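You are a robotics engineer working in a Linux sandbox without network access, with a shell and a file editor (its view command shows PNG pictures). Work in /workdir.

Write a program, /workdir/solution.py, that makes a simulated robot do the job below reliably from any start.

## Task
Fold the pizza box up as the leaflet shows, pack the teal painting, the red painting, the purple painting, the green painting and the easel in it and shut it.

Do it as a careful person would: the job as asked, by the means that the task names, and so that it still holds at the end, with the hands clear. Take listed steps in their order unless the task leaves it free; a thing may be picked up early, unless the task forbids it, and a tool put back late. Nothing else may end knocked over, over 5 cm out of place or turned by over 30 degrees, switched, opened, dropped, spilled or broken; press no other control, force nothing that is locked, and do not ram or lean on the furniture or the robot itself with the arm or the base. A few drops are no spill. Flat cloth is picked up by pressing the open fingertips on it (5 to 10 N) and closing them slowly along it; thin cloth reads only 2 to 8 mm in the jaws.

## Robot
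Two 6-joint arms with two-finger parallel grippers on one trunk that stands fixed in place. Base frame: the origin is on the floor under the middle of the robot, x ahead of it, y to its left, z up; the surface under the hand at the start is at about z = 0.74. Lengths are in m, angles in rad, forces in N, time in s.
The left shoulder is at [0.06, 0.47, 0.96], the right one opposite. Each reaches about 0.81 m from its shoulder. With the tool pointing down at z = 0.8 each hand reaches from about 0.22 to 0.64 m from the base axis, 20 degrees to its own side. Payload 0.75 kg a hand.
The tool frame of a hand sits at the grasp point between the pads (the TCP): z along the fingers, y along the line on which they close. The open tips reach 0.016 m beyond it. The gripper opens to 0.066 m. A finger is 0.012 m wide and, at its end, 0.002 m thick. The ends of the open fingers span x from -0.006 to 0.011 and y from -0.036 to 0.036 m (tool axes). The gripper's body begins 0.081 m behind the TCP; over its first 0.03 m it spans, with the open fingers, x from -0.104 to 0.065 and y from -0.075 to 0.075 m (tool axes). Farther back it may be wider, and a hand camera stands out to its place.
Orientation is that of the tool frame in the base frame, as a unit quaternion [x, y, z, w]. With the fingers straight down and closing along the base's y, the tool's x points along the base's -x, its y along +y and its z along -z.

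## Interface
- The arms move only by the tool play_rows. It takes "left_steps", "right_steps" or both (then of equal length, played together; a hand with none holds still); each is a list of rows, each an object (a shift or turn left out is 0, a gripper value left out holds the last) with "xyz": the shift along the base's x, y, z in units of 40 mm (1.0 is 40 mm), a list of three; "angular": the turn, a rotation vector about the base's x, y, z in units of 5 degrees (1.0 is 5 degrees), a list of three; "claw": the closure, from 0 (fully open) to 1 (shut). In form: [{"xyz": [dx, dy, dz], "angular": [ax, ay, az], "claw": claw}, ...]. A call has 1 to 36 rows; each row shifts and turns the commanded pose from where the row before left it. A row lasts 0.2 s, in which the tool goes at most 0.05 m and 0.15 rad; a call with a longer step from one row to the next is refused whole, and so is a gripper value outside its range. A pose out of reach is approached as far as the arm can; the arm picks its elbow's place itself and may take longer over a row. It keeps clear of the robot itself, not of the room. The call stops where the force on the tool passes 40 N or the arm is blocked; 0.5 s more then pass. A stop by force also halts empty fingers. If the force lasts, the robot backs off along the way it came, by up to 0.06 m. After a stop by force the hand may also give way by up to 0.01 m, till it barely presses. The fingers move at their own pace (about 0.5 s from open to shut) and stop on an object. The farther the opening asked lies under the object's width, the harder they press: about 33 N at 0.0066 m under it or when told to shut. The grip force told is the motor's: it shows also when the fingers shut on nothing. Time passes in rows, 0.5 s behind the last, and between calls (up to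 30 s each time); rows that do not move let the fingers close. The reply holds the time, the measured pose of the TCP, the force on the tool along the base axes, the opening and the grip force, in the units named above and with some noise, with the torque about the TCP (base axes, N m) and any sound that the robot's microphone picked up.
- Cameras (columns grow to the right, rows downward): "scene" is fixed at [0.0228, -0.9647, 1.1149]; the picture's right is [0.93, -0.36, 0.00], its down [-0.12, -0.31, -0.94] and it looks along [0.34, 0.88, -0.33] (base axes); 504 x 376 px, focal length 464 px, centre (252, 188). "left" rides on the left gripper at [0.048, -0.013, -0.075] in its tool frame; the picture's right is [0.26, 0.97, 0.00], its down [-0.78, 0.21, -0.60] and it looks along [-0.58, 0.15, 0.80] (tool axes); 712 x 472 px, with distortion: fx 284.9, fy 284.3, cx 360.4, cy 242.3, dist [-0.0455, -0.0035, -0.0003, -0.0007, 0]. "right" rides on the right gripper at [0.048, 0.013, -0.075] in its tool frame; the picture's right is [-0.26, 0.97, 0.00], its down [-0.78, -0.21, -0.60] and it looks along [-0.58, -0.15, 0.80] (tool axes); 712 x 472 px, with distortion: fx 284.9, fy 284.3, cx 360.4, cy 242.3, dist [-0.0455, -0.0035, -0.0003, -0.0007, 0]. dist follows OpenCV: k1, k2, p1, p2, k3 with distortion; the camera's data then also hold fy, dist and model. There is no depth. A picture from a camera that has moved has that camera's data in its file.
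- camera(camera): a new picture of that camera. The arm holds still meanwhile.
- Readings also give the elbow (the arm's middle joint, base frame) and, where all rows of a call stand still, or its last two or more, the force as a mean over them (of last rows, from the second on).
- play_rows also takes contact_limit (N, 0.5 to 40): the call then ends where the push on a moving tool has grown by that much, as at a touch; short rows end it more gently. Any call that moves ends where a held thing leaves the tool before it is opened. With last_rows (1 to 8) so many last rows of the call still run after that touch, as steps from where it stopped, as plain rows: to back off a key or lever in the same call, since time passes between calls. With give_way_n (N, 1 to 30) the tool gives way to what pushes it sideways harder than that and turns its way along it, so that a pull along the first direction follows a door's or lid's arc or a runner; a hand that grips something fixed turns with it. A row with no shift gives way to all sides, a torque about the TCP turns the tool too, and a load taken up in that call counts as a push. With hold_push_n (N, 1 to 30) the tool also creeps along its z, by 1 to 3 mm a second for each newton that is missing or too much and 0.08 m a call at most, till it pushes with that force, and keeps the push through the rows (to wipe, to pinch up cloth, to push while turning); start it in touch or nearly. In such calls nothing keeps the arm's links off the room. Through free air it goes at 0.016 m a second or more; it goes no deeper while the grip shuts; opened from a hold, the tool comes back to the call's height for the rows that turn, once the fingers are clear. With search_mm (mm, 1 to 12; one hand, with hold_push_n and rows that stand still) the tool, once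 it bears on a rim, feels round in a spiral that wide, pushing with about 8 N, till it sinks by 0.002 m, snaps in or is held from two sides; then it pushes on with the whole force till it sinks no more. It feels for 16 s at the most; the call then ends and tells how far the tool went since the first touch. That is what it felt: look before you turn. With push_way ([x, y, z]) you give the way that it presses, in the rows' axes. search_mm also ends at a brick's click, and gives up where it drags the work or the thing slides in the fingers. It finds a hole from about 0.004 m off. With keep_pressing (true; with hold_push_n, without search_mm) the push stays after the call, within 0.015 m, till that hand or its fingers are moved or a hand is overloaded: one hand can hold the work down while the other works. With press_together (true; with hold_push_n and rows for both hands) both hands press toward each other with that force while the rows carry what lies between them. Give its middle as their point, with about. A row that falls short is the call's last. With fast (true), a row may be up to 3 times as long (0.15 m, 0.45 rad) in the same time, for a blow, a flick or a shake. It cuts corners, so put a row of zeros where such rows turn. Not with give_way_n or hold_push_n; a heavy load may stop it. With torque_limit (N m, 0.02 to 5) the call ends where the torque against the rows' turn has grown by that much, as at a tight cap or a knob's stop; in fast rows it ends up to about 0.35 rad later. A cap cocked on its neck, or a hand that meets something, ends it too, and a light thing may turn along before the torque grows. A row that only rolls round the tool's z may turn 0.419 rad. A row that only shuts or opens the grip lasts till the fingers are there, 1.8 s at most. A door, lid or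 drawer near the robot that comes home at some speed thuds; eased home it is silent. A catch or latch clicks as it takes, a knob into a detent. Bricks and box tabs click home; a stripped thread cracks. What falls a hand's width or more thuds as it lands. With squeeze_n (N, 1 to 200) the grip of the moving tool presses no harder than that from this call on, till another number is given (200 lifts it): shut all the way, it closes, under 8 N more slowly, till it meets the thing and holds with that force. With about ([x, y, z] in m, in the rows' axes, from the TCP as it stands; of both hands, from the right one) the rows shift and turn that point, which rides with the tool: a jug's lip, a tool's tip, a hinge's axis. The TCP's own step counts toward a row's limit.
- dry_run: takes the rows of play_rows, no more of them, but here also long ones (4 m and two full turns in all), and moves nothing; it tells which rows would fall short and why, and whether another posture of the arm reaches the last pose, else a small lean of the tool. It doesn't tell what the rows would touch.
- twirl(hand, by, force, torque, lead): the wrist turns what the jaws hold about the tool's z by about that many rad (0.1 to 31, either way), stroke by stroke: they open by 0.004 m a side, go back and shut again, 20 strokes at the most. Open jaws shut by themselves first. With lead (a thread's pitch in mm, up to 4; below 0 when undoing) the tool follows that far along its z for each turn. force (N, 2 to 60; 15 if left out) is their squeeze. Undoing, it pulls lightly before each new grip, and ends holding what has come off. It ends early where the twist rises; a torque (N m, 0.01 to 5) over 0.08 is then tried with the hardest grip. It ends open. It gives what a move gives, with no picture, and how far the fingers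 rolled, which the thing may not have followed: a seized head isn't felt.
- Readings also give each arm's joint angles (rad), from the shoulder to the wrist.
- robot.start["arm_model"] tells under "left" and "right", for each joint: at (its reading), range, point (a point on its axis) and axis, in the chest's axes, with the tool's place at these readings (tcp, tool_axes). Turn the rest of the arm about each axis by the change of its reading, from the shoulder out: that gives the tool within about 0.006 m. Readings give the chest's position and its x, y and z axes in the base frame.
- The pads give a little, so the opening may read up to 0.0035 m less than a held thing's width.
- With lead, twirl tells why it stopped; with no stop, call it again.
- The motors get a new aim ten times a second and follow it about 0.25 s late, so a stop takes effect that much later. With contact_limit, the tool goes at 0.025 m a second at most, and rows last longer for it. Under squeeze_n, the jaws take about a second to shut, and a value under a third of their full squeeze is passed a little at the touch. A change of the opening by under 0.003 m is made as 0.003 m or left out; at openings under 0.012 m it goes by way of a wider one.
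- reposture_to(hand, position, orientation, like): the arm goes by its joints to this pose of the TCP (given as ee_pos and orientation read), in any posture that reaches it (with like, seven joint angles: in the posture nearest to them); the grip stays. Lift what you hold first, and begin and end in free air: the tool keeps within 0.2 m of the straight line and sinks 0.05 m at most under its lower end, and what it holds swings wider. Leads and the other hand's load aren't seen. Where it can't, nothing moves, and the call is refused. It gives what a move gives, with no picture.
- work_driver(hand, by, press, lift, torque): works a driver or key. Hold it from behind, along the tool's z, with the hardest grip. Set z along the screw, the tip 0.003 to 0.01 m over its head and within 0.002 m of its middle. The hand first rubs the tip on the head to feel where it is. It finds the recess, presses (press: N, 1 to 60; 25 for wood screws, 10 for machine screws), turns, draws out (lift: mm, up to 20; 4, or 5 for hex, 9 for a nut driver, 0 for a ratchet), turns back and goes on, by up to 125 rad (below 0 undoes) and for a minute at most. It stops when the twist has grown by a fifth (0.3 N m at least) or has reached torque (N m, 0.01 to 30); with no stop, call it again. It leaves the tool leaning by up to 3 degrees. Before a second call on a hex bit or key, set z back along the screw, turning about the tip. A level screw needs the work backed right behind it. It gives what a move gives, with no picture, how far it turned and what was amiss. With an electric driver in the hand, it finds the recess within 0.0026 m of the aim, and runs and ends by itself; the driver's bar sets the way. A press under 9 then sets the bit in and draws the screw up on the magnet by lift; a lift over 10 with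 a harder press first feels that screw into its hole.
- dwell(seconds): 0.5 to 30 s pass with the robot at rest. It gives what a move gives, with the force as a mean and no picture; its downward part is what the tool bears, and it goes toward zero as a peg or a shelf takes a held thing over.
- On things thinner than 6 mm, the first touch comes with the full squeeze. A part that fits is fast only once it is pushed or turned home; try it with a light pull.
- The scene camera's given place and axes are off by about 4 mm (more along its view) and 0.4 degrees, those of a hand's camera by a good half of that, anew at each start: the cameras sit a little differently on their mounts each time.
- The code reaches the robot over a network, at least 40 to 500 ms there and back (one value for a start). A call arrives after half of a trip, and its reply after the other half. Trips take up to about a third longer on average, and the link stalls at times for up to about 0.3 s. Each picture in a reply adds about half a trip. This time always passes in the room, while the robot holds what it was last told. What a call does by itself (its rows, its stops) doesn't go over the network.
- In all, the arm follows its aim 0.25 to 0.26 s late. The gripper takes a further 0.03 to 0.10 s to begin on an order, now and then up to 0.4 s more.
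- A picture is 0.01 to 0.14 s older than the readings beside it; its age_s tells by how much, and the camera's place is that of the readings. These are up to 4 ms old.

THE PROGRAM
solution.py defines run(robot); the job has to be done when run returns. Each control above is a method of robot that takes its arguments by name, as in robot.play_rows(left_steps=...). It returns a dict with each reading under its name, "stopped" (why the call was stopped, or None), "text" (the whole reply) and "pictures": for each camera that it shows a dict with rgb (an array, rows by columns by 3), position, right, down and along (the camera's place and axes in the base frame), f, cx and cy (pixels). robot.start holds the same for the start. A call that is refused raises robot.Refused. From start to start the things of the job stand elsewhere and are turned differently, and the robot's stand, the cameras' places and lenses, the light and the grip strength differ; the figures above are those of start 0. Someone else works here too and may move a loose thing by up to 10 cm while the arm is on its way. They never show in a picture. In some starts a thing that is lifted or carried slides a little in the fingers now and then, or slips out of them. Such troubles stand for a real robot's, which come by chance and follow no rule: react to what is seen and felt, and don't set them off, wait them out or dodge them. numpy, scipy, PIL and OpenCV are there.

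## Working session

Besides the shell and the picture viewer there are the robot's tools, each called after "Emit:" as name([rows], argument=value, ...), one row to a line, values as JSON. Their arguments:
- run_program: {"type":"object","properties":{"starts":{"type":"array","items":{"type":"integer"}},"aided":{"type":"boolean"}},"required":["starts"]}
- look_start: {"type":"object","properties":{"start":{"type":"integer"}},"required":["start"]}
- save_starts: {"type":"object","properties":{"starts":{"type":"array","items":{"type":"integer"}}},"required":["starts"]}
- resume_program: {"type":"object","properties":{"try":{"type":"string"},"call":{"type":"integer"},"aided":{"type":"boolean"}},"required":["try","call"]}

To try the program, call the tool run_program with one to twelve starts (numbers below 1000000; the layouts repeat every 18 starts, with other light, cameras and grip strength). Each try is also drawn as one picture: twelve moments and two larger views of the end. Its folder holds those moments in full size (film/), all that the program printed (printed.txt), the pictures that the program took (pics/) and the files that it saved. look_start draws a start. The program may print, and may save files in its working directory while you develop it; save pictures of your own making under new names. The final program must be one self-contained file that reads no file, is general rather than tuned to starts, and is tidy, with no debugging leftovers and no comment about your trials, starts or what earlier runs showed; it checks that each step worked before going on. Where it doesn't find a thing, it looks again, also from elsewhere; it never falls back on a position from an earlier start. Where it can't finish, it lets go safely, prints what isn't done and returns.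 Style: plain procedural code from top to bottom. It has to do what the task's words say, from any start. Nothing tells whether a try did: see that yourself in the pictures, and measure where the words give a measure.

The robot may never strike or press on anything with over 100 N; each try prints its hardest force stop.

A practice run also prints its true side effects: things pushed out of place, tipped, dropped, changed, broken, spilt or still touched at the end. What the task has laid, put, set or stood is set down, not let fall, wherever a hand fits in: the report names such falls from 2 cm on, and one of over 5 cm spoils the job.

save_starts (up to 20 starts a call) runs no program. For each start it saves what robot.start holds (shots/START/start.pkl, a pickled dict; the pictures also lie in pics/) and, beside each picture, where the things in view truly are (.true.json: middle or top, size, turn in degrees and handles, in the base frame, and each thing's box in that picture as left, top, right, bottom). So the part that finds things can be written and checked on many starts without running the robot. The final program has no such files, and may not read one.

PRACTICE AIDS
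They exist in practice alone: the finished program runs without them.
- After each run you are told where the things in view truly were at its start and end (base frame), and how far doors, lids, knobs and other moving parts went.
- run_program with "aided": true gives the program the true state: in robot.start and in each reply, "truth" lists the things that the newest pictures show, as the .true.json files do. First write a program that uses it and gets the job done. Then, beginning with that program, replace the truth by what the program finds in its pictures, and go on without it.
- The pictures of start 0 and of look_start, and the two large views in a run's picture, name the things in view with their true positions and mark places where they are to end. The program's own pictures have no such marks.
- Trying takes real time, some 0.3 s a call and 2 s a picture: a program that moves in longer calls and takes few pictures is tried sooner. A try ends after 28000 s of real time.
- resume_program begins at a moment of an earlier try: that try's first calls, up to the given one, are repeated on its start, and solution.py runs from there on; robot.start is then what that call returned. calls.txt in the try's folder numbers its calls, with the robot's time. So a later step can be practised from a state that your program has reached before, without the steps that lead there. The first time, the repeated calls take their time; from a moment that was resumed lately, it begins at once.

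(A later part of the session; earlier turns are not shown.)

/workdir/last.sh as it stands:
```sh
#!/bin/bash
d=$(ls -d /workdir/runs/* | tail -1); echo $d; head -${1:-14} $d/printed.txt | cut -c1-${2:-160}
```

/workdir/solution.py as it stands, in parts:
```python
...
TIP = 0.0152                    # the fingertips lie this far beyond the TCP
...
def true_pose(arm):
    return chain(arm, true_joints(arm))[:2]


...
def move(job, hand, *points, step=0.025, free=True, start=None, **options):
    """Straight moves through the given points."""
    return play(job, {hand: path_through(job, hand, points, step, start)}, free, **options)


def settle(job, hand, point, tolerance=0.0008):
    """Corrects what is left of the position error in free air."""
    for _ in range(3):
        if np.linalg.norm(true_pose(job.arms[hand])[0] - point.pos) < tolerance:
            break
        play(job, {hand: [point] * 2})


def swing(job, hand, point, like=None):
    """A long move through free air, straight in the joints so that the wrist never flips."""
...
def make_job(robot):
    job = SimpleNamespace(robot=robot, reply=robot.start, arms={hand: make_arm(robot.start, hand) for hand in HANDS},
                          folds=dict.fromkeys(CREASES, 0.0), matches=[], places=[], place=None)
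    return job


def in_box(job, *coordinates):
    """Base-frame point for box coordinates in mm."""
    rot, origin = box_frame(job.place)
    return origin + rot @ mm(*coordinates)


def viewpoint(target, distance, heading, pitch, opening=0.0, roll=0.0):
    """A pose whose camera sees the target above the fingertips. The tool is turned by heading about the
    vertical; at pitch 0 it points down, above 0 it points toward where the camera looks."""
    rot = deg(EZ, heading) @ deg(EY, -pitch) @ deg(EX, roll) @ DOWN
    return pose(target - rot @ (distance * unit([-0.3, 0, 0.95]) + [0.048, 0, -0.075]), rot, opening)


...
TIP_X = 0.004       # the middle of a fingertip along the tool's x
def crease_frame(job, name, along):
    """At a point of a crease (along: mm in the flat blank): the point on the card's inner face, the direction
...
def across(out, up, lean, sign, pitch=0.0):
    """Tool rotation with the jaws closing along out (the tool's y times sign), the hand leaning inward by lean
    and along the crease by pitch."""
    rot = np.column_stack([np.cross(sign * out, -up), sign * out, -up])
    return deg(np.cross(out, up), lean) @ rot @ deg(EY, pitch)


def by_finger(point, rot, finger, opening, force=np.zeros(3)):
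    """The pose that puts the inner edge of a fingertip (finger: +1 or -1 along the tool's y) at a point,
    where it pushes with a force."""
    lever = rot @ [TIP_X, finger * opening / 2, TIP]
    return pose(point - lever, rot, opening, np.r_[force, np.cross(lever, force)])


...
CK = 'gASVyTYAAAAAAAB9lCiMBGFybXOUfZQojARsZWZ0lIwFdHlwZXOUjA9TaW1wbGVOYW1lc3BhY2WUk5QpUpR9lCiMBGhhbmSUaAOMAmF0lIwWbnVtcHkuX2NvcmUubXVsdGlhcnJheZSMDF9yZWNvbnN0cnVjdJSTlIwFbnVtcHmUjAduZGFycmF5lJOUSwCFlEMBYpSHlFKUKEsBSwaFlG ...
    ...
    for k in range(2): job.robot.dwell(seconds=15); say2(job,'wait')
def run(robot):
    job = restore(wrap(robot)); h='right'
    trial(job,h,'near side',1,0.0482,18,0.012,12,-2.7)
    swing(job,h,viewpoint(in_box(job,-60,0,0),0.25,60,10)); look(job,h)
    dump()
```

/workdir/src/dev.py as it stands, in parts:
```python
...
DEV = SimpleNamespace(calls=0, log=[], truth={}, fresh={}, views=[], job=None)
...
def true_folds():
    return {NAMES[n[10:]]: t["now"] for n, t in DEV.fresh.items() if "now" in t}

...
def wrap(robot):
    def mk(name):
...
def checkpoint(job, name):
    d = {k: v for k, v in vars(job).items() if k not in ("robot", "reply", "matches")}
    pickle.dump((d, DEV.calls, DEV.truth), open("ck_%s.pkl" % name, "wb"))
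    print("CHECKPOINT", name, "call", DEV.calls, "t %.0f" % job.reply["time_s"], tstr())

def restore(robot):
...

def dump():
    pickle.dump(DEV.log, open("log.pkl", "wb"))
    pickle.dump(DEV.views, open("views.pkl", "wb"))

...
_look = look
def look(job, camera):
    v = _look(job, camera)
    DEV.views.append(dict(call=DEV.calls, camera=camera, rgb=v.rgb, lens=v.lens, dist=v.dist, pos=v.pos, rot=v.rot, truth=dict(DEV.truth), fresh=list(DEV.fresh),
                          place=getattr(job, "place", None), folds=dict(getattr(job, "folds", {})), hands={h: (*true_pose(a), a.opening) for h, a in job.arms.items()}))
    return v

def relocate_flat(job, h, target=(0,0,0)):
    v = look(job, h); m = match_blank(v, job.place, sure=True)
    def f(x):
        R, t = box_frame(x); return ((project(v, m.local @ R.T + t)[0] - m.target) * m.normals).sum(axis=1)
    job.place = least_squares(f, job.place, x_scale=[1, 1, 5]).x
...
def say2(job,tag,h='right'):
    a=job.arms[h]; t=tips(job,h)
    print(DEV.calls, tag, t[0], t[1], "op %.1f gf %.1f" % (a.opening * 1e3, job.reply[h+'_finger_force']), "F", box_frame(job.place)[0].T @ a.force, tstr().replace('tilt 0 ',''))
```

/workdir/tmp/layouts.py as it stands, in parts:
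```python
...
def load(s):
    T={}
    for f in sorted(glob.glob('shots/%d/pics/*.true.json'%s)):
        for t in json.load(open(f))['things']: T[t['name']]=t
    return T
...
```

Emit:
resume_program(try="016_start5", call=20, aided=true)

```text
start 5: the program ran to its end; ended at 199 s after 33 calls; force stops 0; side effects: none; picture: runs/018_start5/film.png
truly, at the start (base frame, m): pizza box middle [0.465, -0.241, 0.741], turned -176.0 degrees; teal painting middle [0.482, 0.176, 0.757], turned -111.0 degrees; pizza box inside top [0.465, -0.243, 0.743], turned -176.0 degrees; red painting middle [0.449, 0.092, 0.757], turned -110.0 degrees; purple painting middle [0.57, 0.142, 0.757], turned -112.0 degrees; green painting middle [0.538, 0.058, 0.757], turned -109.0 degrees; easel middle [0.643, 0.066, 0.758], turned -111.0 degrees; pizza box right front ear middle [0.336, -0.133, 0.741], turned to -0.0 degrees (shut 90.0, open 0.0); pizza box right side middle [0.344, -0.25, 0.741], turned to 0.0 degrees (shut 90.0, open 0.0); pizza box front wall middle [0.456, -0.125, 0.741], turned to -0.0 degrees (shut 90.0, open 0.0); pizza box wall top middle [0.454, -0.098, 0.741], turned to -0.0 degrees (shut 90.0, open 0.0); pizza box inner wall middle [0.452, -0.071, 0.741], turned to 0.0 degrees (shut 90.0, open 0.0); mini painting board middle [0.554, 0.1, 0.744], turned -111.0 degrees; pizza box right back ear middle [0.353, -0.365, 0.741], turned to 0.0 degrees (shut 90.0, open 0.0); pizza box back wall middle [0.474, -0.356, 0.741], turned to -0.0 degrees (shut 90.0, open 0.0); pizza box left front ear middle [0.576, -0.115, 0.741], turned to -0.0 degrees (shut 90.0, open 0.0)
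truly, at the end (base frame, m): pizza box middle [0.475, -0.239, 0.742], turned -176.0 degrees; teal painting middle [0.482, 0.176, 0.757], turned -111.0 degrees; pizza box inside top [0.475, -0.241, 0.743], turned -176.0 degrees; red painting middle [0.449, 0.092, 0.757], turned -110.0 degrees; purple painting middle [0.57, 0.142, 0.757], turned -112.0 degrees; green painting middle [0.538, 0.058, 0.757], turned -109.0 degrees; easel middle [0.643, 0.066, 0.758], turned -111.0 degrees; pizza box right side middle [0.367, -0.247, 0.762], turned to 59.8 degrees (shut 90.0, open 0.0); pizza box right back ear middle [0.376, -0.362, 0.762], turned to 0.0 degrees (shut 90.0, open 0.0); pizza box back wall middle [0.484, -0.355, 0.741], turned to -0.0 degrees (shut 90.0, open 0.0); pizza box right front ear middle [0.358, -0.13, 0.762], turned to 0.0 degrees (shut 90.0, open 0.0); pizza box right lid wing middle [0.382, -0.476, 0.742], turned to 0.0 degrees (shut 90.0, open 0.0); pizza box front wall middle [0.467, -0.124, 0.742], turned to 0.0 degrees (shut 90.0, open 0.0); pizza box lid middle [0.492, -0.465, 0.741], turned to 0.0 degrees (shut 90.0, open 0.0); pizza box wall top middle [0.465, -0.097, 0.742], turned to -0.0 degrees (shut 90.0, open 0.0); pizza box left side middle [0.596, -0.23, 0.742], turned to 0.0 degrees (shut 90.0, open 0.0)
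truly, parts that move: pizza box right front ear turns from 90 (shut) to 0 (open) degrees: -0 at the start, -0 to -0 on the way, 0 at the end; pizza box right side turns from 90 (shut) to 0 (open) degrees: 0 at the start, 0 to 102.2 on the way, 59.8 at the end; pizza box front wall turns from 90 (shut) to 0 (open) degrees: -0 at the start, -0 to -0 on the way, 0 at the end; pizza box wall top turns from 90 (shut) to 0 (open) degrees: -0 at the start, -0 to -0 on the way, -0 at the end; pizza box inner wall turns from 90 (shut) to 0 (open) degrees: 0 at the start, 0 to 0 on the way, -0 at the end; pizza box right back ear turns from 90 (shut) to 0 (open) degrees: 0 at the start, 0 to 0 on the way, 0 at the end; pizza box back wall turns from 90 (shut) to 0 (open) degrees: -0 at the start, -0 to -0 on the way, -0 at the end; pizza box left front ear turns from 90 (shut) to 0 (open) degrees: -0 at the start, -0 to -0 on the way, -0 at the end
-- near side 18 0.012 12 -2.7
27 down [-83.8  -1.4   3.1] [-149.2   -1.1    0.2] op 65.4 gf 0.1 F [-0.9  0.  26.2] box 465 -241 741 yaw 4 | 
28 squeeze [-87.4  -1.4   2.7] [-145.4   -1.3    0.4] op 58.0 gf 9.8 F [-3.7 -1.8 25.6] box 463 -241 741 yaw 5 | 
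29 lean [-86.8  -1.2   3.1] [-133.5   -1.3   31.3] op 54.6 gf 9.6 F [-10.2  -5.7  29.1] box 464 -241 741 yaw 5 | ns=41
30 hold [-87.8  -1.    3. ] [-133.5   -1.2   31.1] op 53.6 gf 9.9 F [-7.9 -4.5 30.9] box 464 -241 741 yaw 5 | ns=40
31 rest [-87.4  -0.4   3. ] [-149.7   -0.3    3.3] op 62.3 gf 0.0 F [ 5.8  3.3 -0.1] box 466 -240 741 yaw 4 | ns=20
33 squeeze [-89.4  -1.1   2.8] [-140.6   -1.4    2.8] op 51.2 gf 9.6 F [-3.2 -0.7 19.7] box 465 -240 741 yaw 4 | ns=20
34 lean 36 [-88.6  -0.6   3.5] [-126.9   -1.    30.5] op 46.8 gf 5.2 F [-11.9  -5.6  25.9] box 465 -240 741 yaw 4 | ns=61
35 hold [-88.1  -0.4   3.4] [-126.3   -0.8   30.5] op 46.8 gf 5.6 F [-8.7 -4.4 25.6] box 465 -240 741 yaw 4 | ns=61
36 rest [-86.7  -0.5   2.8] [-142.8   -0.6    3. ] op 56.1 gf 0.5 F [ 6.4  5.2 -1. ] box 470 -240 741 yaw 4 | ns=33
plan op 0.01021686407850673
38 goal 100 [-88.8  -1.1   3.1] [-99.9  -1.1   6.1] op 11.5 gf 0.0 F [-8.6 -4.1 25.5] box 469 -240 741 yaw 4 | ns=90
39 hold [-88.   -0.8   2.8] [-97.   -0.8   5.3] op 9.3 gf 0.0 F [-7.5 -2.8 23.7] box 470 -240 741 yaw 4 | ns=93
40 rest [-86.2  -1.9   3. ] [-115.3   -1.8    3.2] op 29.1 gf 0.1 F [6.2 3.6 0.9] box 474 -240 741 yaw 4 | ns=54
plan op 0.009552602635118548
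42 goal 110 [-87.6  -2.3   2.9] [-95.2  -2.3   6.4] op 8.4 gf 0.0 F [-10.8  -5.   26.6] box 472 -240 741 yaw 4 | ns=102
43 hold [-87.3  -2.2   2.9] [-95.   -2.2   6.4] op 8.4 gf 0.2 F [-10.5  -5.   26.2] box 472 -240 741 yaw 4 | ns=102
44 rest [-85.7  -1.8   2.9] [-106.5   -1.7    2.9] op 20.8 gf 1.4 F [7.7 4.1 0.2] box 475 -239 741 yaw 4 | ns=61
plan op 0.009552602635118548
46 goal 110 [-87.1  -2.9   3.2] [-94.2  -2.9   6.3] op 7.7 gf 0.0 F [-11.5  -6.3  25.1] box 472 -240 741 yaw 4 | ns=102
47 hold [-86.3  -2.5   3. ] [-93.3  -2.5   6.2] op 7.7 gf 0.1 F [-6.5 -3.2 25.4] box 473 -239 741 yaw 5 | ns=102
48 rest [-85.7  -2.4   3. ] [-106.8   -2.4    3. ] op 21.1 gf 0.7 F [ 7.9  3.  -1.8] box 475 -239 741 yaw 4 | ns=61
50 wait [-86.2  -1.6 102.3] [-137.4   -1.4  102.3] op 51.2 gf 0.1 F [ 2.3  0.7 -5.2] box 475 -239 742 yaw 4 | ns=60
51 wait [-86.2  -1.6 102.3] [-137.4   -1.4  102.3] op 51.2 gf 0.1 F [ 2.3  0.7 -5.2] box 475 -239 742 yaw 4 | ns=60
```

```bash
cd /workdir && python3 - <<'EOF'
s=open('src/dev.py').read()
s=s.replace('''def dump():
''','''DEV.cks = {}
def auto_ck(job):
    DEV.cks[DEV.calls] = pickle.dumps(({k: v for k, v in vars(job).items() if k not in ("robot", "reply", "matches", "views")}, DEV.calls, DEV.truth))
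_play = play
def play(job, *a, **k):
    DEV.job = job
    r = _play(job, *a, **k); auto_ck(job)
    return r

def dump():
    pickle.dump(DEV.cks, open("cks.pkl", "wb"))
''')
s=s.replace('''    v = _look(job, camera)
''','''    v = _look(job, camera); auto_ck(job)
''')
s+='''
def run(robot):
    try: experiment(restore(wrap(robot)) if CK else make_job(wrap(robot)))
    except Failed as e: print("FAILED", e)
    finally: dump()
'''
open('src/dev.py','w').write(s)
EOF
cat > mk.sh <<'EOF'
#!/bin/bash
# usage: mk.sh exp.py [checkpoint.pkl | runfolder call]
cd /workdir
{ cat src/[a-c]_*.py; cat src/[e-y]_*.py 2>/dev/null; cat src/dev.py
if [ -n "$3" ]; then python3 -c "
import pickle,base64
print('CK = %r' % base64.b64encode(pickle.load(open('runs/$2/cks.pkl','rb'))[$3]).decode())"
elif [ -n "$2" ]; then echo "CK = '$(base64 -w0 $2)'"; else echo "CK = None"; fi
cat $1; } > solution.py
python3 -m py_compile solution.py
EOF
cat > dev/x7.py <<'EOF'

def corner(width,inset,th):
    t=np.radians(th); return np.array([width*np.cos(t)+0.0015*np.sin(t)+inset,width*np.sin(t)-0.0015*np.cos(t)-0.0015])
def jaw_at(width,inset,th,lam):
    l=np.radians(lam); v=corner(width,inset,th)
    return v@[np.cos(l),np.sin(l)]-max(v@[-np.sin(l),np.cos(l)],0)*0.087
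def trial(job,h,name,sign,width,F,inset,sq,l0,along=0):
    arm=job.arms[h]; print('--',name,F,inset,sq,l0)
    c,out,up=crease_frame(job,name,along)
    swing(job,h,by_finger(c+0.1*up,across(out,up,0,sign),-sign,0.066)); relocate_flat(job,h)
    c,out,up=crease_frame(job,name,along)
    A=c-inset*out
    at=lambda l,op,f,z=0: by_finger(A+z*up,across(out,up,l,sign),-sign,op,-f*up)
    op=min(width+inset+0.004,0.066)
    move(job,h,at(l0,op,0,0.008)); settle(job,h,at(l0,op,0,0.008))
    move(job,h,at(l0,op,0),at(l0,op,F),step=0.004,free=False); say2(job,'down')
    def shut(P):
        for q in P: q.opening=0
        return P
    def release(l,th):
        op=arm.opening; o2=min(0.066,jaw_at(width,inset,0.66*(th-11)-4,0)+0.004)
        move(job,h,at(l,op,4),at(l*0.7,o2,4),at(0,o2,4),start=at(l,op,F),step=0.006,free=False); say2(job,'rest')
    play(job,{h:shut([at(l0,op-0.003,F)]*3)},free=False,squeeze_n=sq); say2(job,'squeeze')
    op=arm.opening; A=true_pose(arm)[0]+true_pose(arm)[1]@[TIP_X,-sign*op/2,TIP]; inset=(c-A)@out
    play(job,{h:shut([at(k,op,F) for k in np.linspace(l0,36,12)[1:]])},free=False); say2(job,'lean')
    release(36,45)
    F=14
    th=true_folds()[name]; op=jaw_at(width,inset,th,0)
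    move(job,h,at(0,op+0.002,F),step=0.004,free=False,squeeze_n=12)
    goal=110; l=30; P=[]
    for k in np.linspace(0,1,20):
        lk=l*min(1,k*2.5); P.append(at(lk,max(jaw_at(width,inset,th+k*(goal-th),lk),0.0),F))
    for i in range(0,20,5): play(job,{h:P[i:i+5]},free=False); say2(job,'goal %d op %.1f'%(th+(goal-th)*(i+4)/19,P[i+4].opening*1e3))
    release(l,goal)
    th=true_folds()[name]; op=jaw_at(width,inset,th,0)
    move(job,h,at(0,op+0.003,F),step=0.004,free=False)
    for s in (1,2,3,4,6):
        play(job,{h:shut([at(0,max(arm.opening-0.004,0),F)]*6)},free=False,squeeze_n=s); say2(job,'squeeze %g'%s)
    release(0,goal)
    # large inset
    move(job,h,at(0,0.066,0,0.005),step=0.006)
    for inset,l1,l2,o2 in ((0.033,30,50,0.024),(0.045,38,50,0.026),(0.05,40,50,0.024)):
        A=c-inset*out
        move(job,h,at(l1,0.066,0,0.005),step=0.008)
        move(job,h,at(l1,0.066,0),at(l1,0.066,F),step=0.004,free=False,squeeze_n=14); say2(job,'down')
        for k in (0.33,0.66,1): move(job,h,at(l1+k*(l2-l1),0.066+k*(o2-0.066),F),step=0.003,free=False); say2(job,'over')
        move(job,h,at(l2,o2,5),at(l1,0.066,4),at(l1,0.066,0,0.005),step=0.004); say2(job,'rest')
    move(job,h,at(20,0.066,0,0.1))
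def experiment(job):
    h='right'
    trial(job,h,'near side',1,0.0482,18,0.012,12,-2.7)
    swing(job,h,viewpoint(in_box(job,-60,0,0),0.25,60,10)); look(job,h)
EOF
./mk.sh dev/x7.py runs/016_start5/ck_cal.pkl
```

```text
(no output)
```

Emit:
resume_program(try="016_start5", call=20, aided=true)

```text
start 5: the program ran to its end; ended at 137 s after 43 calls; force stops 1, the hardest at 40 N; side effects: none; picture: runs/019_start5/film.png
truly, at the start (base frame, m): pizza box middle [0.465, -0.241, 0.741], turned -176.0 degrees; teal painting middle [0.482, 0.176, 0.757], turned -111.0 degrees; pizza box inside top [0.465, -0.243, 0.743], turned -176.0 degrees; red painting middle [0.449, 0.092, 0.757], turned -110.0 degrees; purple painting middle [0.57, 0.142, 0.757], turned -112.0 degrees; green painting middle [0.538, 0.058, 0.757], turned -109.0 degrees; easel middle [0.643, 0.066, 0.758], turned -111.0 degrees; pizza box right front ear middle [0.336, -0.133, 0.741], turned to -0.0 degrees (shut 90.0, open 0.0); pizza box right side middle [0.344, -0.25, 0.741], turned to 0.0 degrees (shut 90.0, open 0.0); pizza box front wall middle [0.456, -0.125, 0.741], turned to -0.0 degrees (shut 90.0, open 0.0); pizza box wall top middle [0.454, -0.098, 0.741], turned to -0.0 degrees (shut 90.0, open 0.0); pizza box inner wall middle [0.452, -0.071, 0.741], turned to 0.0 degrees (shut 90.0, open 0.0); mini painting board middle [0.554, 0.1, 0.744], turned -111.0 degrees; pizza box right back ear middle [0.353, -0.365, 0.741], turned to 0.0 degrees (shut 90.0, open 0.0); pizza box back wall middle [0.474, -0.356, 0.741], turned to -0.0 degrees (shut 90.0, open 0.0); pizza box left front ear middle [0.576, -0.115, 0.741], turned to -0.0 degrees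 (shut 90.0, open 0.0)
truly, at the end (base frame, m): pizza box middle [0.479, -0.236, 0.742], turned -174.0 degrees; teal painting middle [0.482, 0.176, 0.757], turned -111.0 degrees; pizza box inside top [0.479, -0.238, 0.743], turned -174.0 degrees; red painting middle [0.449, 0.092, 0.757], turned -110.0 degrees; purple painting middle [0.57, 0.142, 0.757], turned -112.0 degrees; green painting middle [0.538, 0.058, 0.757], turned -109.0 degrees; easel middle [0.643, 0.066, 0.758], turned -111.0 degrees; pizza box right side middle [0.36, -0.249, 0.748], turned to 16.1 degrees (shut 90.0, open 0.0); pizza box right back ear middle [0.372, -0.363, 0.748], turned to 0.1 degrees (shut 90.0, open 0.0); pizza box back wall middle [0.491, -0.351, 0.741], turned to -0.0 degrees (shut 90.0, open 0.0); pizza box right front ear middle [0.348, -0.132, 0.748], turned to 0.0 degrees (shut 90.0, open 0.0); pizza box right lid wing middle [0.393, -0.476, 0.742], turned to 1.0 degrees (shut 90.0, open 0.0); pizza box front wall middle [0.467, -0.121, 0.742], turned to 0.3 degrees (shut 90.0, open 0.0); pizza box lid middle [0.502, -0.461, 0.742], turned to 0.0 degrees (shut 90.0, open 0.0); pizza box wall top middle [0.464, -0.094, 0.742], turned to -0.0 degrees (shut 90.0, open 0.0); pizza box left side middle [0.599, -0.224, 0.742], turned to 0.0 degrees (shut 90.0, open 0.0)
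truly, parts that move: pizza box right front ear turns from 90 (shut) to 0 (open) degrees: -0 at the start, -0 to -0 on the way, 0 at the end; pizza box right side turns from 90 (shut) to 0 (open) degrees: 0 at the start, 0 to 49.9 on the way, 16.1 at the end; pizza box front wall turns from 90 (shut) to 0 (open) degrees: -0 at the start, -0 to 0.7 on the way, 0.3 at the end; pizza box wall top turns from 90 (shut) to 0 (open) degrees: -0 at the start, -0 to -0 on the way, -0 at the end; pizza box inner wall turns from 90 (shut) to 0 (open) degrees: 0 at the start, 0 to 0 on the way, -0 at the end; pizza box right back ear turns from 90 (shut) to 0 (open) degrees: 0 at the start, 0 to 0.1 on the way, 0.1 at the end; pizza box back wall turns from 90 (shut) to 0 (open) degrees: -0 at the start, -0 to 2.4 on the way, -0 at the end; pizza box left front ear turns from 90 (shut) to 0 (open) degrees: -0 at the start, -0 to -0 on the way, 0 at the end
  2.6] op 58.3 gf 0.7 F [-3.1 -3.  22.6] box 468 -241 741 yaw 4 | front=1 ns=15 nw=1
37 squeeze 2 [-86.2  -3.6   2.8] [-140.1   -3.4    2.5] op 53.9 gf 3.3 F [-2.5 -3.3 23.8] box 467 -241 741 yaw 4 | front=1 ns=16 nw=1
38 squeeze 3 [-86.2  -3.5   2.8] [-140.1   -3.4    2.7] op 53.9 gf 3.0 F [-4.9 -3.9 24.4] box 467 -241 741 yaw 4 | front=1 ns=16 nw=1
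39 squeeze 4 [-86.1  -3.5   2.8] [-140.    -3.4    2.7] op 53.9 gf 3.7 F [-3.2 -2.9 24.2] box 467 -241 741 yaw 4 | front=1 ns=16 nw=1
40 squeeze 6 [-86.2  -3.5   2.8] [-139.8   -3.4    2.7] op 53.6 gf 6.4 F [-5.1 -2.7 24.2] box 467 -241 741 yaw 4 | front=1 ns=16 nw=1
41 rest [-83.8  -1.5   2.8] [-135.9   -1.3    3.1] op 52.1 gf 5.9 F [-11.3  -5.9  15.7] box 471 -240 741 yaw 4 | front=1 ns=16 nw=1
44 down [-64.5  -0.1   2.8] [-119.5   -0.1   34.5] op 63.5 gf 0.1 F [-2.1 -2.2 23.5] box 472 -240 741 yaw 4 | ns=16 nw=1
45 over [-64.9   0.2   3. ] [-105.5    0.4   33. ] op 50.5 gf 0.2 F [-12.7  -6.5  26.7] box 471 -240 741 yaw 4 | ns=16
46 over [-65.3   0.1   3. ] [-92.1   0.4  27.9] op 36.6 gf 0.0 F [-13.3  -5.7  27.4] box 471 -240 741 yaw 4 | ns=16
47 over [-65.2   0.3   2.9] [-79.9   0.5  20.4] op 22.9 gf 0.1 F [-17.3  -8.8  29.6] box 471 -240 741 yaw 4 | ns=16
48 rest [-63.2   0.4   7. ] [-120.     0.8   40. ] op 65.7 gf 0.1 F [ 8.8  4.4 -7.1] box 474 -238 742 yaw 5 | ns=16 nw=1
50 down [-51.3   0.5   2.9] [-100.8    0.8   41.2] op 62.6 gf 0.0 F [-4.1 -3.5 24.6] box 474 -238 741 yaw 5 | ns=16
51 over [-52.    0.4   3. ] [-89.2   0.7  35.7] op 49.6 gf 0.0 F [-12.9  -6.2  25.4] box 474 -238 741 yaw 5 | ns=16
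52 over [-52.    0.6   2.6] [-79.8   1.   31.4] op 40.0 gf 0.0 F [-16.7  -7.1  29.9] box 474 -238 741 yaw 5 | ns=16
53 over [-51.7   0.9   2.8] [-68.3   0.8  22.4] op 25.7 gf 0.1 F [-16.3  -6.   27.2] box 473 -238 741 yaw 5 | ns=16
54 rest [-51.6  -0.3   7.7] [-103.4   -0.3   48.6] op 66.0 gf 0.1 F [ 8.2  3.6 -6. ] box 476 -237 741 yaw 5 | ns=16
56 down [-45.8   1.2   2.6] [-94.2   1.4  42.8] op 62.9 gf 0.0 F [-3.3 -0.7 24.3] box 476 -237 741 yaw 5 | ns=16
57 over [-46.1   1.5   2.9] [-85.4   1.9  39.3] op 53.6 gf 0.0 F [-14.4  -5.8  28.4] box 476 -237 741 yaw 5 | ns=16
58 over [-47.4   1.4   2.5] [-71.7   1.7  27.7] op 35.0 gf 0.0 F [-13.2  -4.9  26.8] box 475 -237 741 yaw 6 | ns=16
59 over [-47.9   1.6   2.7] [-61.2   1.6  18.3] op 20.5 gf 0.1 F [-16.9  -7.5  27.9] box 474 -237 741 yaw 6 | ns=16
60 rest [-46.   -0.    8.6] [-96.7   0.1  50.9] op 66.0 gf 0.0 F [ 9.2  3.1 -6.5] box 479 -236 742 yaw 6 | ns=16
```

```bash
cd /workdir && ./last.sh 16
```

```text
/workdir/runs/019_start5
-- near side 18 0.012 12 -2.7
25 down [-84.2  -1.1   3.3] [-149.    -0.7    0.2] op 64.8 gf 0.0 F [ 0.1  0.1 27.2] box 465 -241 741 yaw 4 | 
26 squeeze [-89.   -1.    2.7] [-145.    -0.6    0.4] op 56.1 gf 9.2 F [-3.7 -1.  28.9] box 464 -241 741 yaw 4 | 
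27 lean [-88.5  -0.5   3.1] [-131.4   -0.4   33.2] op 52.4 gf 9.4 F [-9.7 -5.2 31.6] box 464 -241 741 yaw 4 | ns=44
28 rest [-90.1   0.2   2.8] [-145.9    0.2    2.9] op 55.8 gf 0.0 F [4.  2.5 1.4] box 465 -241 741 yaw 4 | ns=18
30 goal 37 op 51.0 [-89.8  -0.    3.2] [-139.1   -0.3   16.9] op 51.2 gf 0.0 F [-8.1 -4.8 24.1] box 465 -241 741 yaw 4 | ns=33
31 goal 61 op 45.9 [-89.5   0.1   3. ] [-131.9   -0.1   27.1] op 48.7 gf 8.3 F [-15.9  -6.7  31.5] box 465 -240 741 yaw 4 | ns=50
  STOP 32 stopped in row 4 (right hand): the force on the tool passed its limit at 40 N (the readings are from after the stop); the commanded pose is now the me
32 goal 85 op 31.1 [-89.9   0.6   3.6] [-129.5    0.3   26.8] op 45.9 gf 1.1 F [5.6 1.8 1.6] box 469 -240 741 yaw 4 | ns=49
33 goal 110 op 11.9 [-89.5   1.    3.1] [-100.5    0.9    9.4] op 12.7 gf 0.0 F [-10.1  -4.1  29.9] box 471 -240 741 yaw 4 | ns=23
34 rest [-89.5   0.3   3.4] [-121.7    0.3    3.4] op 32.2 gf 0.0 F [6.3 5.1 1.4] box 471 -240 755 yaw 4 tilt 8 | back=2 ns=8 nw=1
36 squeeze 1 [-85.1  -3.4   2.7] [-143.4   -3.3    2.6] op 58.3 gf 0.7 F [-3.1 -3.  22.6] box 468 -241 741 yaw 4 | front=1 ns=15 nw=1
37 squeeze 2 [-86.2  -3.6   2.8] [-140.1   -3.4    2.5] op 53.9 gf 3.3 F [-2.5 -3.3 23.8] box 467 -241 741 yaw 4 | front=1 ns=16 nw=1
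38 squeeze 3 [-86.2  -3.5   2.8] [-140.1   -3.4    2.7] op 53.9 gf 3.0 F [-4.9 -3.9 24.4] box 467 -241 741 yaw 4 | front=1 ns=16 nw=1
39 squeeze 4 [-86.1  -3.5   2.8] [-140.    -3.4    2.7] op 53.9 gf 3.7 F [-3.2 -2.9 24.2] box 467 -241 741 yaw 4 | front=1 ns=16 nw=1
40 squeeze 6 [-86.2  -3.5   2.8] [-139.8   -3.4    2.7] op 53.6 gf 6.4 F [-5.1 -2.7 24.2] box 467 -241 741 yaw 4 | front=1 ns=16 nw=1
```

```bash
cd /workdir && ls && ls src dev runs | head -100 && wc -l src/*.py && cat mk.sh last.sh
```

```text
__pycache__
dev
last.sh
mk.sh
pics
runs
shots
solution.py
src
start0
tmp
dev:
boxm.py
e1.py
e2.py
e3.py
kin.py
x1.py
x2.py
x3.py
x4.py
x5.py
x6.py
x7.py

runs:
002_start0
003_start1
003_start16
004_start16
005_start16
006_start16
007_start16
008_start16
009_start16
010_start16
011_start16
012_start16
013_start16
014_start16
015_start16
016_start10
016_start5
017_start5
018_start5
019_start5

src:
a_core.py
b_box.py
c_survey.py
dev.py
e_fold.py
  314 src/a_core.py
  249 src/b_box.py
   63 src/c_survey.py
  107 src/dev.py
   28 src/e_fold.py
  761 total
#!/bin/bash
# usage: mk.sh exp.py [checkpoint.pkl | runfolder call]
cd /workdir
{ cat src/[a-c]_*.py; cat src/[e-y]_*.py 2>/dev/null; cat src/dev.py
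if [ -n "$3" ]; then python3 -c "
import pickle,base64
print('CK = %r' % base64.b64encode(pickle.load(open('runs/$2/cks.pkl','rb'))[$3]).decode())"
elif [ -n "$2" ]; then echo "CK = '$(base64 -w0 $2)'"; else echo "CK = None"; fi
cat $1; } > solution.py
python3 -m py_compile solution.py
#!/bin/bash
d=$(ls -d /workdir/runs/* | tail -1); echo $d; head -${1:-14} $d/printed.txt | cut -c1-${2:-160}
```

```bash
cd /workdir && cat src/a_core.py
```

```text
"""Fold a pizza box from its flat blank, pack four paintings and an easel in it, and shut it."""
from types import SimpleNamespace

import cv2
import numpy as np
from scipy.ndimage import map_coordinates
from scipy.optimize import least_squares
from scipy.spatial.transform import Rotation

HANDS = ("left", "right")
JOINTS = [0, 1, 3, 4, 5, 6]     # the third of the seven listed joints is a dummy
TABLE = 0.74
TIP = 0.0152                    # the fingertips lie this far beyond the TCP
JAW = 0.066
EX, EY, EZ = np.eye(3)
DOWN = np.diag([-1.0, 1.0, -1.0])


class Failed(Exception):
    """A step could not be done."""


# ---------------------------------------------------------------- rotations

def turn(axis, angle):
    """Rotation matrix about a unit axis (angle in rad)."""
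    x, y, z = axis
    c, s = np.cos(angle), np.sin(angle)
    k = 1 - c
    return np.array([[c + x * x * k, x * y * k - z * s, x * z * k + y * s],
                     [y * x * k + z * s, c + y * y * k, y * z * k - x * s],
                     [z * x * k - y * s, z * y * k + x * s, c + z * z * k]])


def deg(axis, angle):
    return turn(axis, np.radians(angle))


def from_vec(vec):
    angle = np.linalg.norm(vec)
    return turn(np.asarray(vec) / angle, angle) if angle > 1e-12 else np.eye(3)


def to_vec(rot):
    vec = 0.5 * np.array([rot[2, 1] - rot[1, 2], rot[0, 2] - rot[2, 0], rot[1, 0] - rot[0, 1]])
    sine, cosine = np.linalg.norm(vec), 0.5 * (np.trace(rot) - 1)
    if cosine < -0.9:
        return Rotation.from_matrix(rot).as_rotvec()
    return vec * (np.arctan2(sine, cosine) / sine) if sine > 1e-12 else vec


def nearest_rotation(matrix):
    u, _, vt = np.linalg.svd(matrix)
    return u @ vt


def unit(vec):
    return np.asarray(vec, float) / np.linalg.norm(vec)


def mm(*values):
    return np.array(values, float) / 1000


# ---------------------------------------------------------------- arm model

# The tool rests short of its command: per joint by friction (against the last motion) and by sag.
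# Parameters: command offset (6), friction (6), sag per N m (4), friction per N m (2).
LAG_GUESS = 1e-3 * np.array([0, 0, 0, 0, 0, 0, 2.4, 4, 8.3, 2.2, 3.6, 2.6, -2.1, -2.4, -11, -6, 1.25, -0.55])
LAG_SPREAD = 1e-3 * np.array([4, 4, 4, 10, 10, 10, 1, 2.5, 2.5, 1, 1.5, 1, 0.4, 0.6, 3, 2, 0.3, 0.3])
# The readings are off by joint zeros (6) and flex per N m (2); the camera by its mount (3 + 3).
FLAW_GUESS = np.r_[np.zeros(6), -0.0008, -0.0014, np.zeros(6)]
FLAW_SPREAD = np.r_[0.01, 0.015, 0.015, 0.04, 0.04, 0.05, 0.0006, 0.001, [0.002] * 3, [0.004] * 3]
STIFFNESS = np.array([210, 210, 210, 45, 45, 45.0])     # N m / rad


def make_arm(start, hand):
    model = start["arm_model"][hand]
    chest, origin = np.array(start["chest axes"]).T, np.array(start["chest position"])
    axes = np.array(model["axis"])[JOINTS] @ chest.T
    arm = SimpleNamespace(
        hand=hand, at=np.array(model["at"])[JOINTS], limits=np.array(model["range"])[JOINTS],
        points=np.array(model["point"])[JOINTS] @ chest.T + origin,
        axes=axes / np.linalg.norm(axes, axis=1)[:, None], tcp=chest @ model["tcp"] + origin,
        tool=nearest_rotation(chest @ np.array(model["tool_axes"]).T),
        flaw=FLAW_GUESS.copy(), lag=LAG_GUESS.copy(), lag_cov=np.diag(LAG_SPREAD ** 2), side=np.zeros(6),
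        aim=None, anchor=None)
    read_arm(arm, start)
    arm.command = command_for(arm, arm.q)
    arm.claw = 1 - arm.opening / JAW
    return arm


def chain(arm, q):
    """TCP position and rotation, and each joint's point and axis, at these joint angles."""
    rot, shift, points, axes = np.eye(3), np.zeros(3), [], []
    for point, axis, angle in zip(arm.points, arm.axes, q - arm.at):
        points.append(rot @ point + shift)
        axes.append(rot @ axis)
        rot = rot @ turn(axis, angle)
        shift = points[-1] - rot @ point
    return rot @ arm.tcp + shift, rot @ arm.tool, np.array(points), np.array(axes)


def jacobian(pos, points, axes):
    return np.vstack([np.cross(axes, pos - points).T, axes.T])


def solve_joints(arm, pos, rot, q):
    """Joint angles near q for a pose, and what is left of the pose error."""
    for _ in range(50):
        p, r, points, axes = chain(arm, q)
        error = np.r_[pos - p, to_vec(rot @ r.T)]
        if np.abs(error).max() < 2e-5:
            break
        jac = jacobian(p, points, axes)
        step = np.linalg.solve(jac.T @ jac + 1e-5 * np.eye(6), jac.T @ error)
        q = np.clip(q + step * min(1, 0.3 / np.abs(step).max()), *arm.limits.T)
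    return q, np.abs(error).max()


def weight_torques(arm, q):
    pos, rot, points, axes = chain(arm, q)
    torques = np.zeros(6)
    for count, centre, mass in ((2, (points[1] + points[2]) / 2, 0.8), (3, (points[2] + points[4]) / 2, 0.9),
                                (6, pos - 0.13 * rot[:, 2], 1.0)):
        lever = centre - points[:count]
        torques[:count] += 9.81 * mass * (axes[:count, 1] * lever[:, 0] - axes[:count, 0] * lever[:, 1])
    return torques


def joint_error(flaw, torques):
    """True joint angles less the read ones."""
    return flaw[:6] + np.r_[0, flaw[6:8] * (torques[1:3] - [7.0, 4.0]), 0, 0, 0]


def read_arm(arm, reply):
    hand = arm.hand
    arm.read = np.array(reply[hand + "_ee_pos"]), Rotation.from_quat(reply[hand + "_orientation"]).as_matrix()
    arm.q = solve_joints(arm, *arm.read, np.array(reply[hand + "_joint angles"])[JOINTS])[0]
    arm.opening = reply[hand + "_opening"]
    arm.force = np.array(reply[hand + "_ft_force"])


def true_joints(arm):
    return arm.q + joint_error(arm.flaw, weight_torques(arm, arm.q))


def true_pose(arm):
    return chain(arm, true_joints(arm))[:2]


def lag_terms(arm, q):
    """Matrix from the lag parameters to the command's lead over the pose (position, rotation)."""
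    pos, rot, points, axes = chain(arm, q)
    jac, torques = jacobian(pos, points, axes), weight_torques(arm, q)
    offset = np.eye(6)
    offset[3:, 3:] = rot
    return pos, rot, jac, np.hstack([offset, jac * arm.side, (jac * torques)[:, 1:5],
                                     (jac * arm.side * np.abs(torques))[:, 1:3]])


def command_for(arm, q, wrench=np.zeros(6)):
    pos, rot, jac, terms = lag_terms(arm, q)
    lead = terms @ arm.lag + jac @ (jac.T @ wrench / STIFFNESS)
    return pos + lead[:3], from_vec(lead[3:]) @ rot


def learn_lag(arm):
    """Kalman update of the lag model from a move that ended in free air."""
    pos, rot, _, terms = lag_terms(arm, arm.q)
    lead = np.r_[arm.command[0] - pos, to_vec(arm.command[1] @ rot.T)]
    cov = arm.lag_cov + np.diag(np.r_[[0.0005] * 3, [0.001] * 3, np.zeros(12)] ** 2)
    spread = terms @ cov @ terms.T + np.diag(np.r_[[0.0006] * 3, [0.0025] * 3] ** 2)
    surprise = lead - terms @ arm.lag
    if surprise @ np.linalg.solve(spread, surprise) > 60:
        cov = cov + np.diag(np.r_[surprise[:3], [np.linalg.norm(surprise[3:])] * 3, np.zeros(12)] ** 2)
        spread = terms @ cov @ terms.T + np.diag(np.r_[[0.0006] * 3, [0.0025] * 3] ** 2)
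    gain = cov @ terms.T @ np.linalg.inv(spread)
    arm.lag = arm.lag + gain @ surprise
    arm.lag_cov = cov - gain @ terms @ cov


# ---------------------------------------------------------------- motion

def take_reply(job, reply):
    job.reply = reply
    for arm in job.arms.values():
        read_arm(arm, reply)
    return reply


def pose(pos, rot, opening=None, wrench=np.zeros(6)):
    """A point of a path: true TCP pose, jaw opening, and the force and torque that the tool is to exert."""
    return SimpleNamespace(pos=np.array(pos, float), rot=rot, opening=opening, wrench=wrench)


def commands_along(arm, path):
    """Commanded poses that make the true tool follow a path, with friction and sag allowed for."""
    q_true, anchor, commands = true_joints(arm), arm.anchor if arm.aim else arm.q, []
    for point in path:
        q_true, miss = solve_joints(arm, point.pos, point.rot, q_true)
        if miss > 0.003:
            raise Failed("the %s arm cannot reach %s" % (arm.hand, np.round(point.pos, 3)))
        q = q_true - joint_error(arm.flaw, weight_torques(arm, q_true))
        reverse = (q - anchor) * arm.side < -0.0015
        onward = ((q - anchor) * arm.side > 0) | ((arm.side == 0) & (np.abs(q - anchor) > 0.0015))
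        arm.side = np.where(reverse | onward, np.sign(q - anchor), arm.side)
        anchor = np.where(reverse | onward, q, anchor)
        commands.append((*command_for(arm, q, point.wrench), point.opening))
    arm.aim, arm.anchor = path[-1], anchor
    return commands


def play(job, paths, free=True, **options):
    """Plays one path per hand, a row per point. free: the tools end touching nothing stiff."""
    count = max(len(path) for path in paths.values())
    commands = {hand: commands_along(job.arms[hand], path + path[-1:] * (count - len(path)))
                for hand, path in paths.items()}
    rows = {hand: [] for hand in paths}
    for index in range(count):
        steps = {}
        for hand in paths:
            arm, (pos, rot, opening) = job.arms[hand], commands[hand][index]
            claw = arm.claw if opening is None else float(np.clip(1 - opening / JAW, 0, 1))
            steps[hand] = pos - arm.command[0], to_vec(rot @ arm.command[1].T), claw
            arm.command, arm.claw = (pos, rot), claw
        parts = 1 + int(max(max(np.linalg.norm(s) / 0.048, np.linalg.norm(t) / 0.145) for s, t, _ in steps.values()))
        for hand, (shift, spin, claw) in steps.items():
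            rows[hand] += [{"xyz": (shift / 0.04 / parts).tolist(),
                            "angular": (np.degrees(spin) / 5 / parts).tolist(), "claw": claw}] * parts
    total = len(rows[next(iter(rows))])
    for first in range(0, total, 36):
        steps = {hand + "_steps": hand_rows[first:first + 36] for hand, hand_rows in rows.items()}
        reply = take_reply(job, job.robot.play_rows(**steps, **options))
        if reply["stopped"]:
            for hand in paths:
                arm = job.arms[hand]
                arm.side, arm.aim = np.zeros(6), None
                arm.command, arm.claw = command_for(arm, arm.q), 1 - arm.opening / JAW
                arm.lag_cov[:6, :6] += np.diag(LAG_SPREAD[:6] ** 2)
            return False
    if free:
        for hand in paths:
            learn_lag(job.arms[hand])
            job.arms[hand].aim = None
    return True


def between(a, b, step, ease=False):
    """Points from a (left out) to b, at most step metres or 6 * step rad apart."""
    spin = to_vec(b.rot @ a.rot.T)
    size = max(np.linalg.norm(b.pos - a.pos) / step, np.linalg.norm(spin) / min(6 * step, 0.13),
               np.linalg.norm(b.wrench[:3] - a.wrench[:3]) / (1500 * step))
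    jaws = a.opening is not None and b.opening is not None
    if jaws:
        size = max(size, abs(b.opening - a.opening) / (2 * step))
    shares = list(np.linspace(0, 1, int(size) + 2)[1:])
    if ease and size > 1:
        shares[-1:] = [1 - 0.4 * shares[0], 1 - 0.1 * shares[0], 1]
    return [pose(a.pos + t * (b.pos - a.pos), from_vec(t * spin) @ a.rot,
                 a.opening + t * (b.opening - a.opening) if jaws else b.opening, a.wrench + t * (b.wrench - a.wrench))
            for t in shares]


def path_through(job, hand, points, step, start=None):
    last, path = start or job.arms[hand].aim or pose(*true_pose(job.arms[hand])), []
    for index, point in enumerate(points):
        path += between(last, point, step, ease=index == len(points) - 1 and step > 0.008)
        last = point
    return path


def move(job, hand, *points, step=0.025, free=True, start=None, **options):
    """Straight moves through the given points."""
    return play(job, {hand: path_through(job, hand, points, step, start)}, free, **options)


def settle(job, hand, point, tolerance=0.0008):
    """Corrects what is left of the position error in free air."""
    for _ in range(3):
        if np.linalg.norm(true_pose(job.arms[hand])[0] - point.pos) < tolerance:
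            break
        play(job, {hand: [point] * 2})


def swing(job, hand, point, like=None):
    """A long move through free air, straight in the joints so that the wrist never flips."""
    arm = job.arms[hand]
    q0 = true_joints(arm)
    q1, miss = solve_joints(arm, point.pos, point.rot, posture_for(arm, point.pos, point.rot) if like is None else like)
    if miss > 0.003:
        raise Failed("the %s arm cannot reach %s" % (hand, np.round(point.pos, 3)))
    count = 2 + int(max(np.abs(q1 - q0).max() / 0.11, np.linalg.norm(point.pos - chain(arm, q0)[0]) / 0.03))
    shares = list(np.linspace(0, 1, count + 1)[1:-1]) + [1 - 0.4 / count, 1 - 0.1 / count, 1]
    return play(job, {hand: [pose(*chain(arm, q0 + t * (q1 - q0))[:2], point.opening) for t in shares]})


def posture_for(arm, pos, rot):
    """A first guess of the joints for a pose: elbow up, wrist bent down."""
    wrist = pos - 0.2 * rot[:, 2] - arm.points[1]
    q = np.array([np.arctan2(wrist[1], wrist[0]) * arm.axes[0, 2], 0.4, 1.4, 0.0, 1.2, 0.0])
    reached = chain(arm, q)[1]
    lean = np.cross(reached[:, 2], rot[:, 2])
    spin = to_vec(rot @ (from_vec(lean) @ reached).T)
    q[5] = np.clip(spin @ rot[:, 2] * np.sign(chain(arm, q)[3][5] @ reached[:, 2]), -3, 3)
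    return q


def reachable(arm, point, margin=0.05):
    """Joints for a pose if the arm gets there well inside its limits and off its singular postures."""
    q, miss = solve_joints(arm, point.pos, point.rot, posture_for(arm, point.pos, point.rot))
    inside = np.all(q > arm.limits[:, 0] + margin) and np.all(q < arm.limits[:, 1] - margin)
    return q if miss < 0.001 and inside and q[2] > 0.5 and q[4] > 0.2 else None
```

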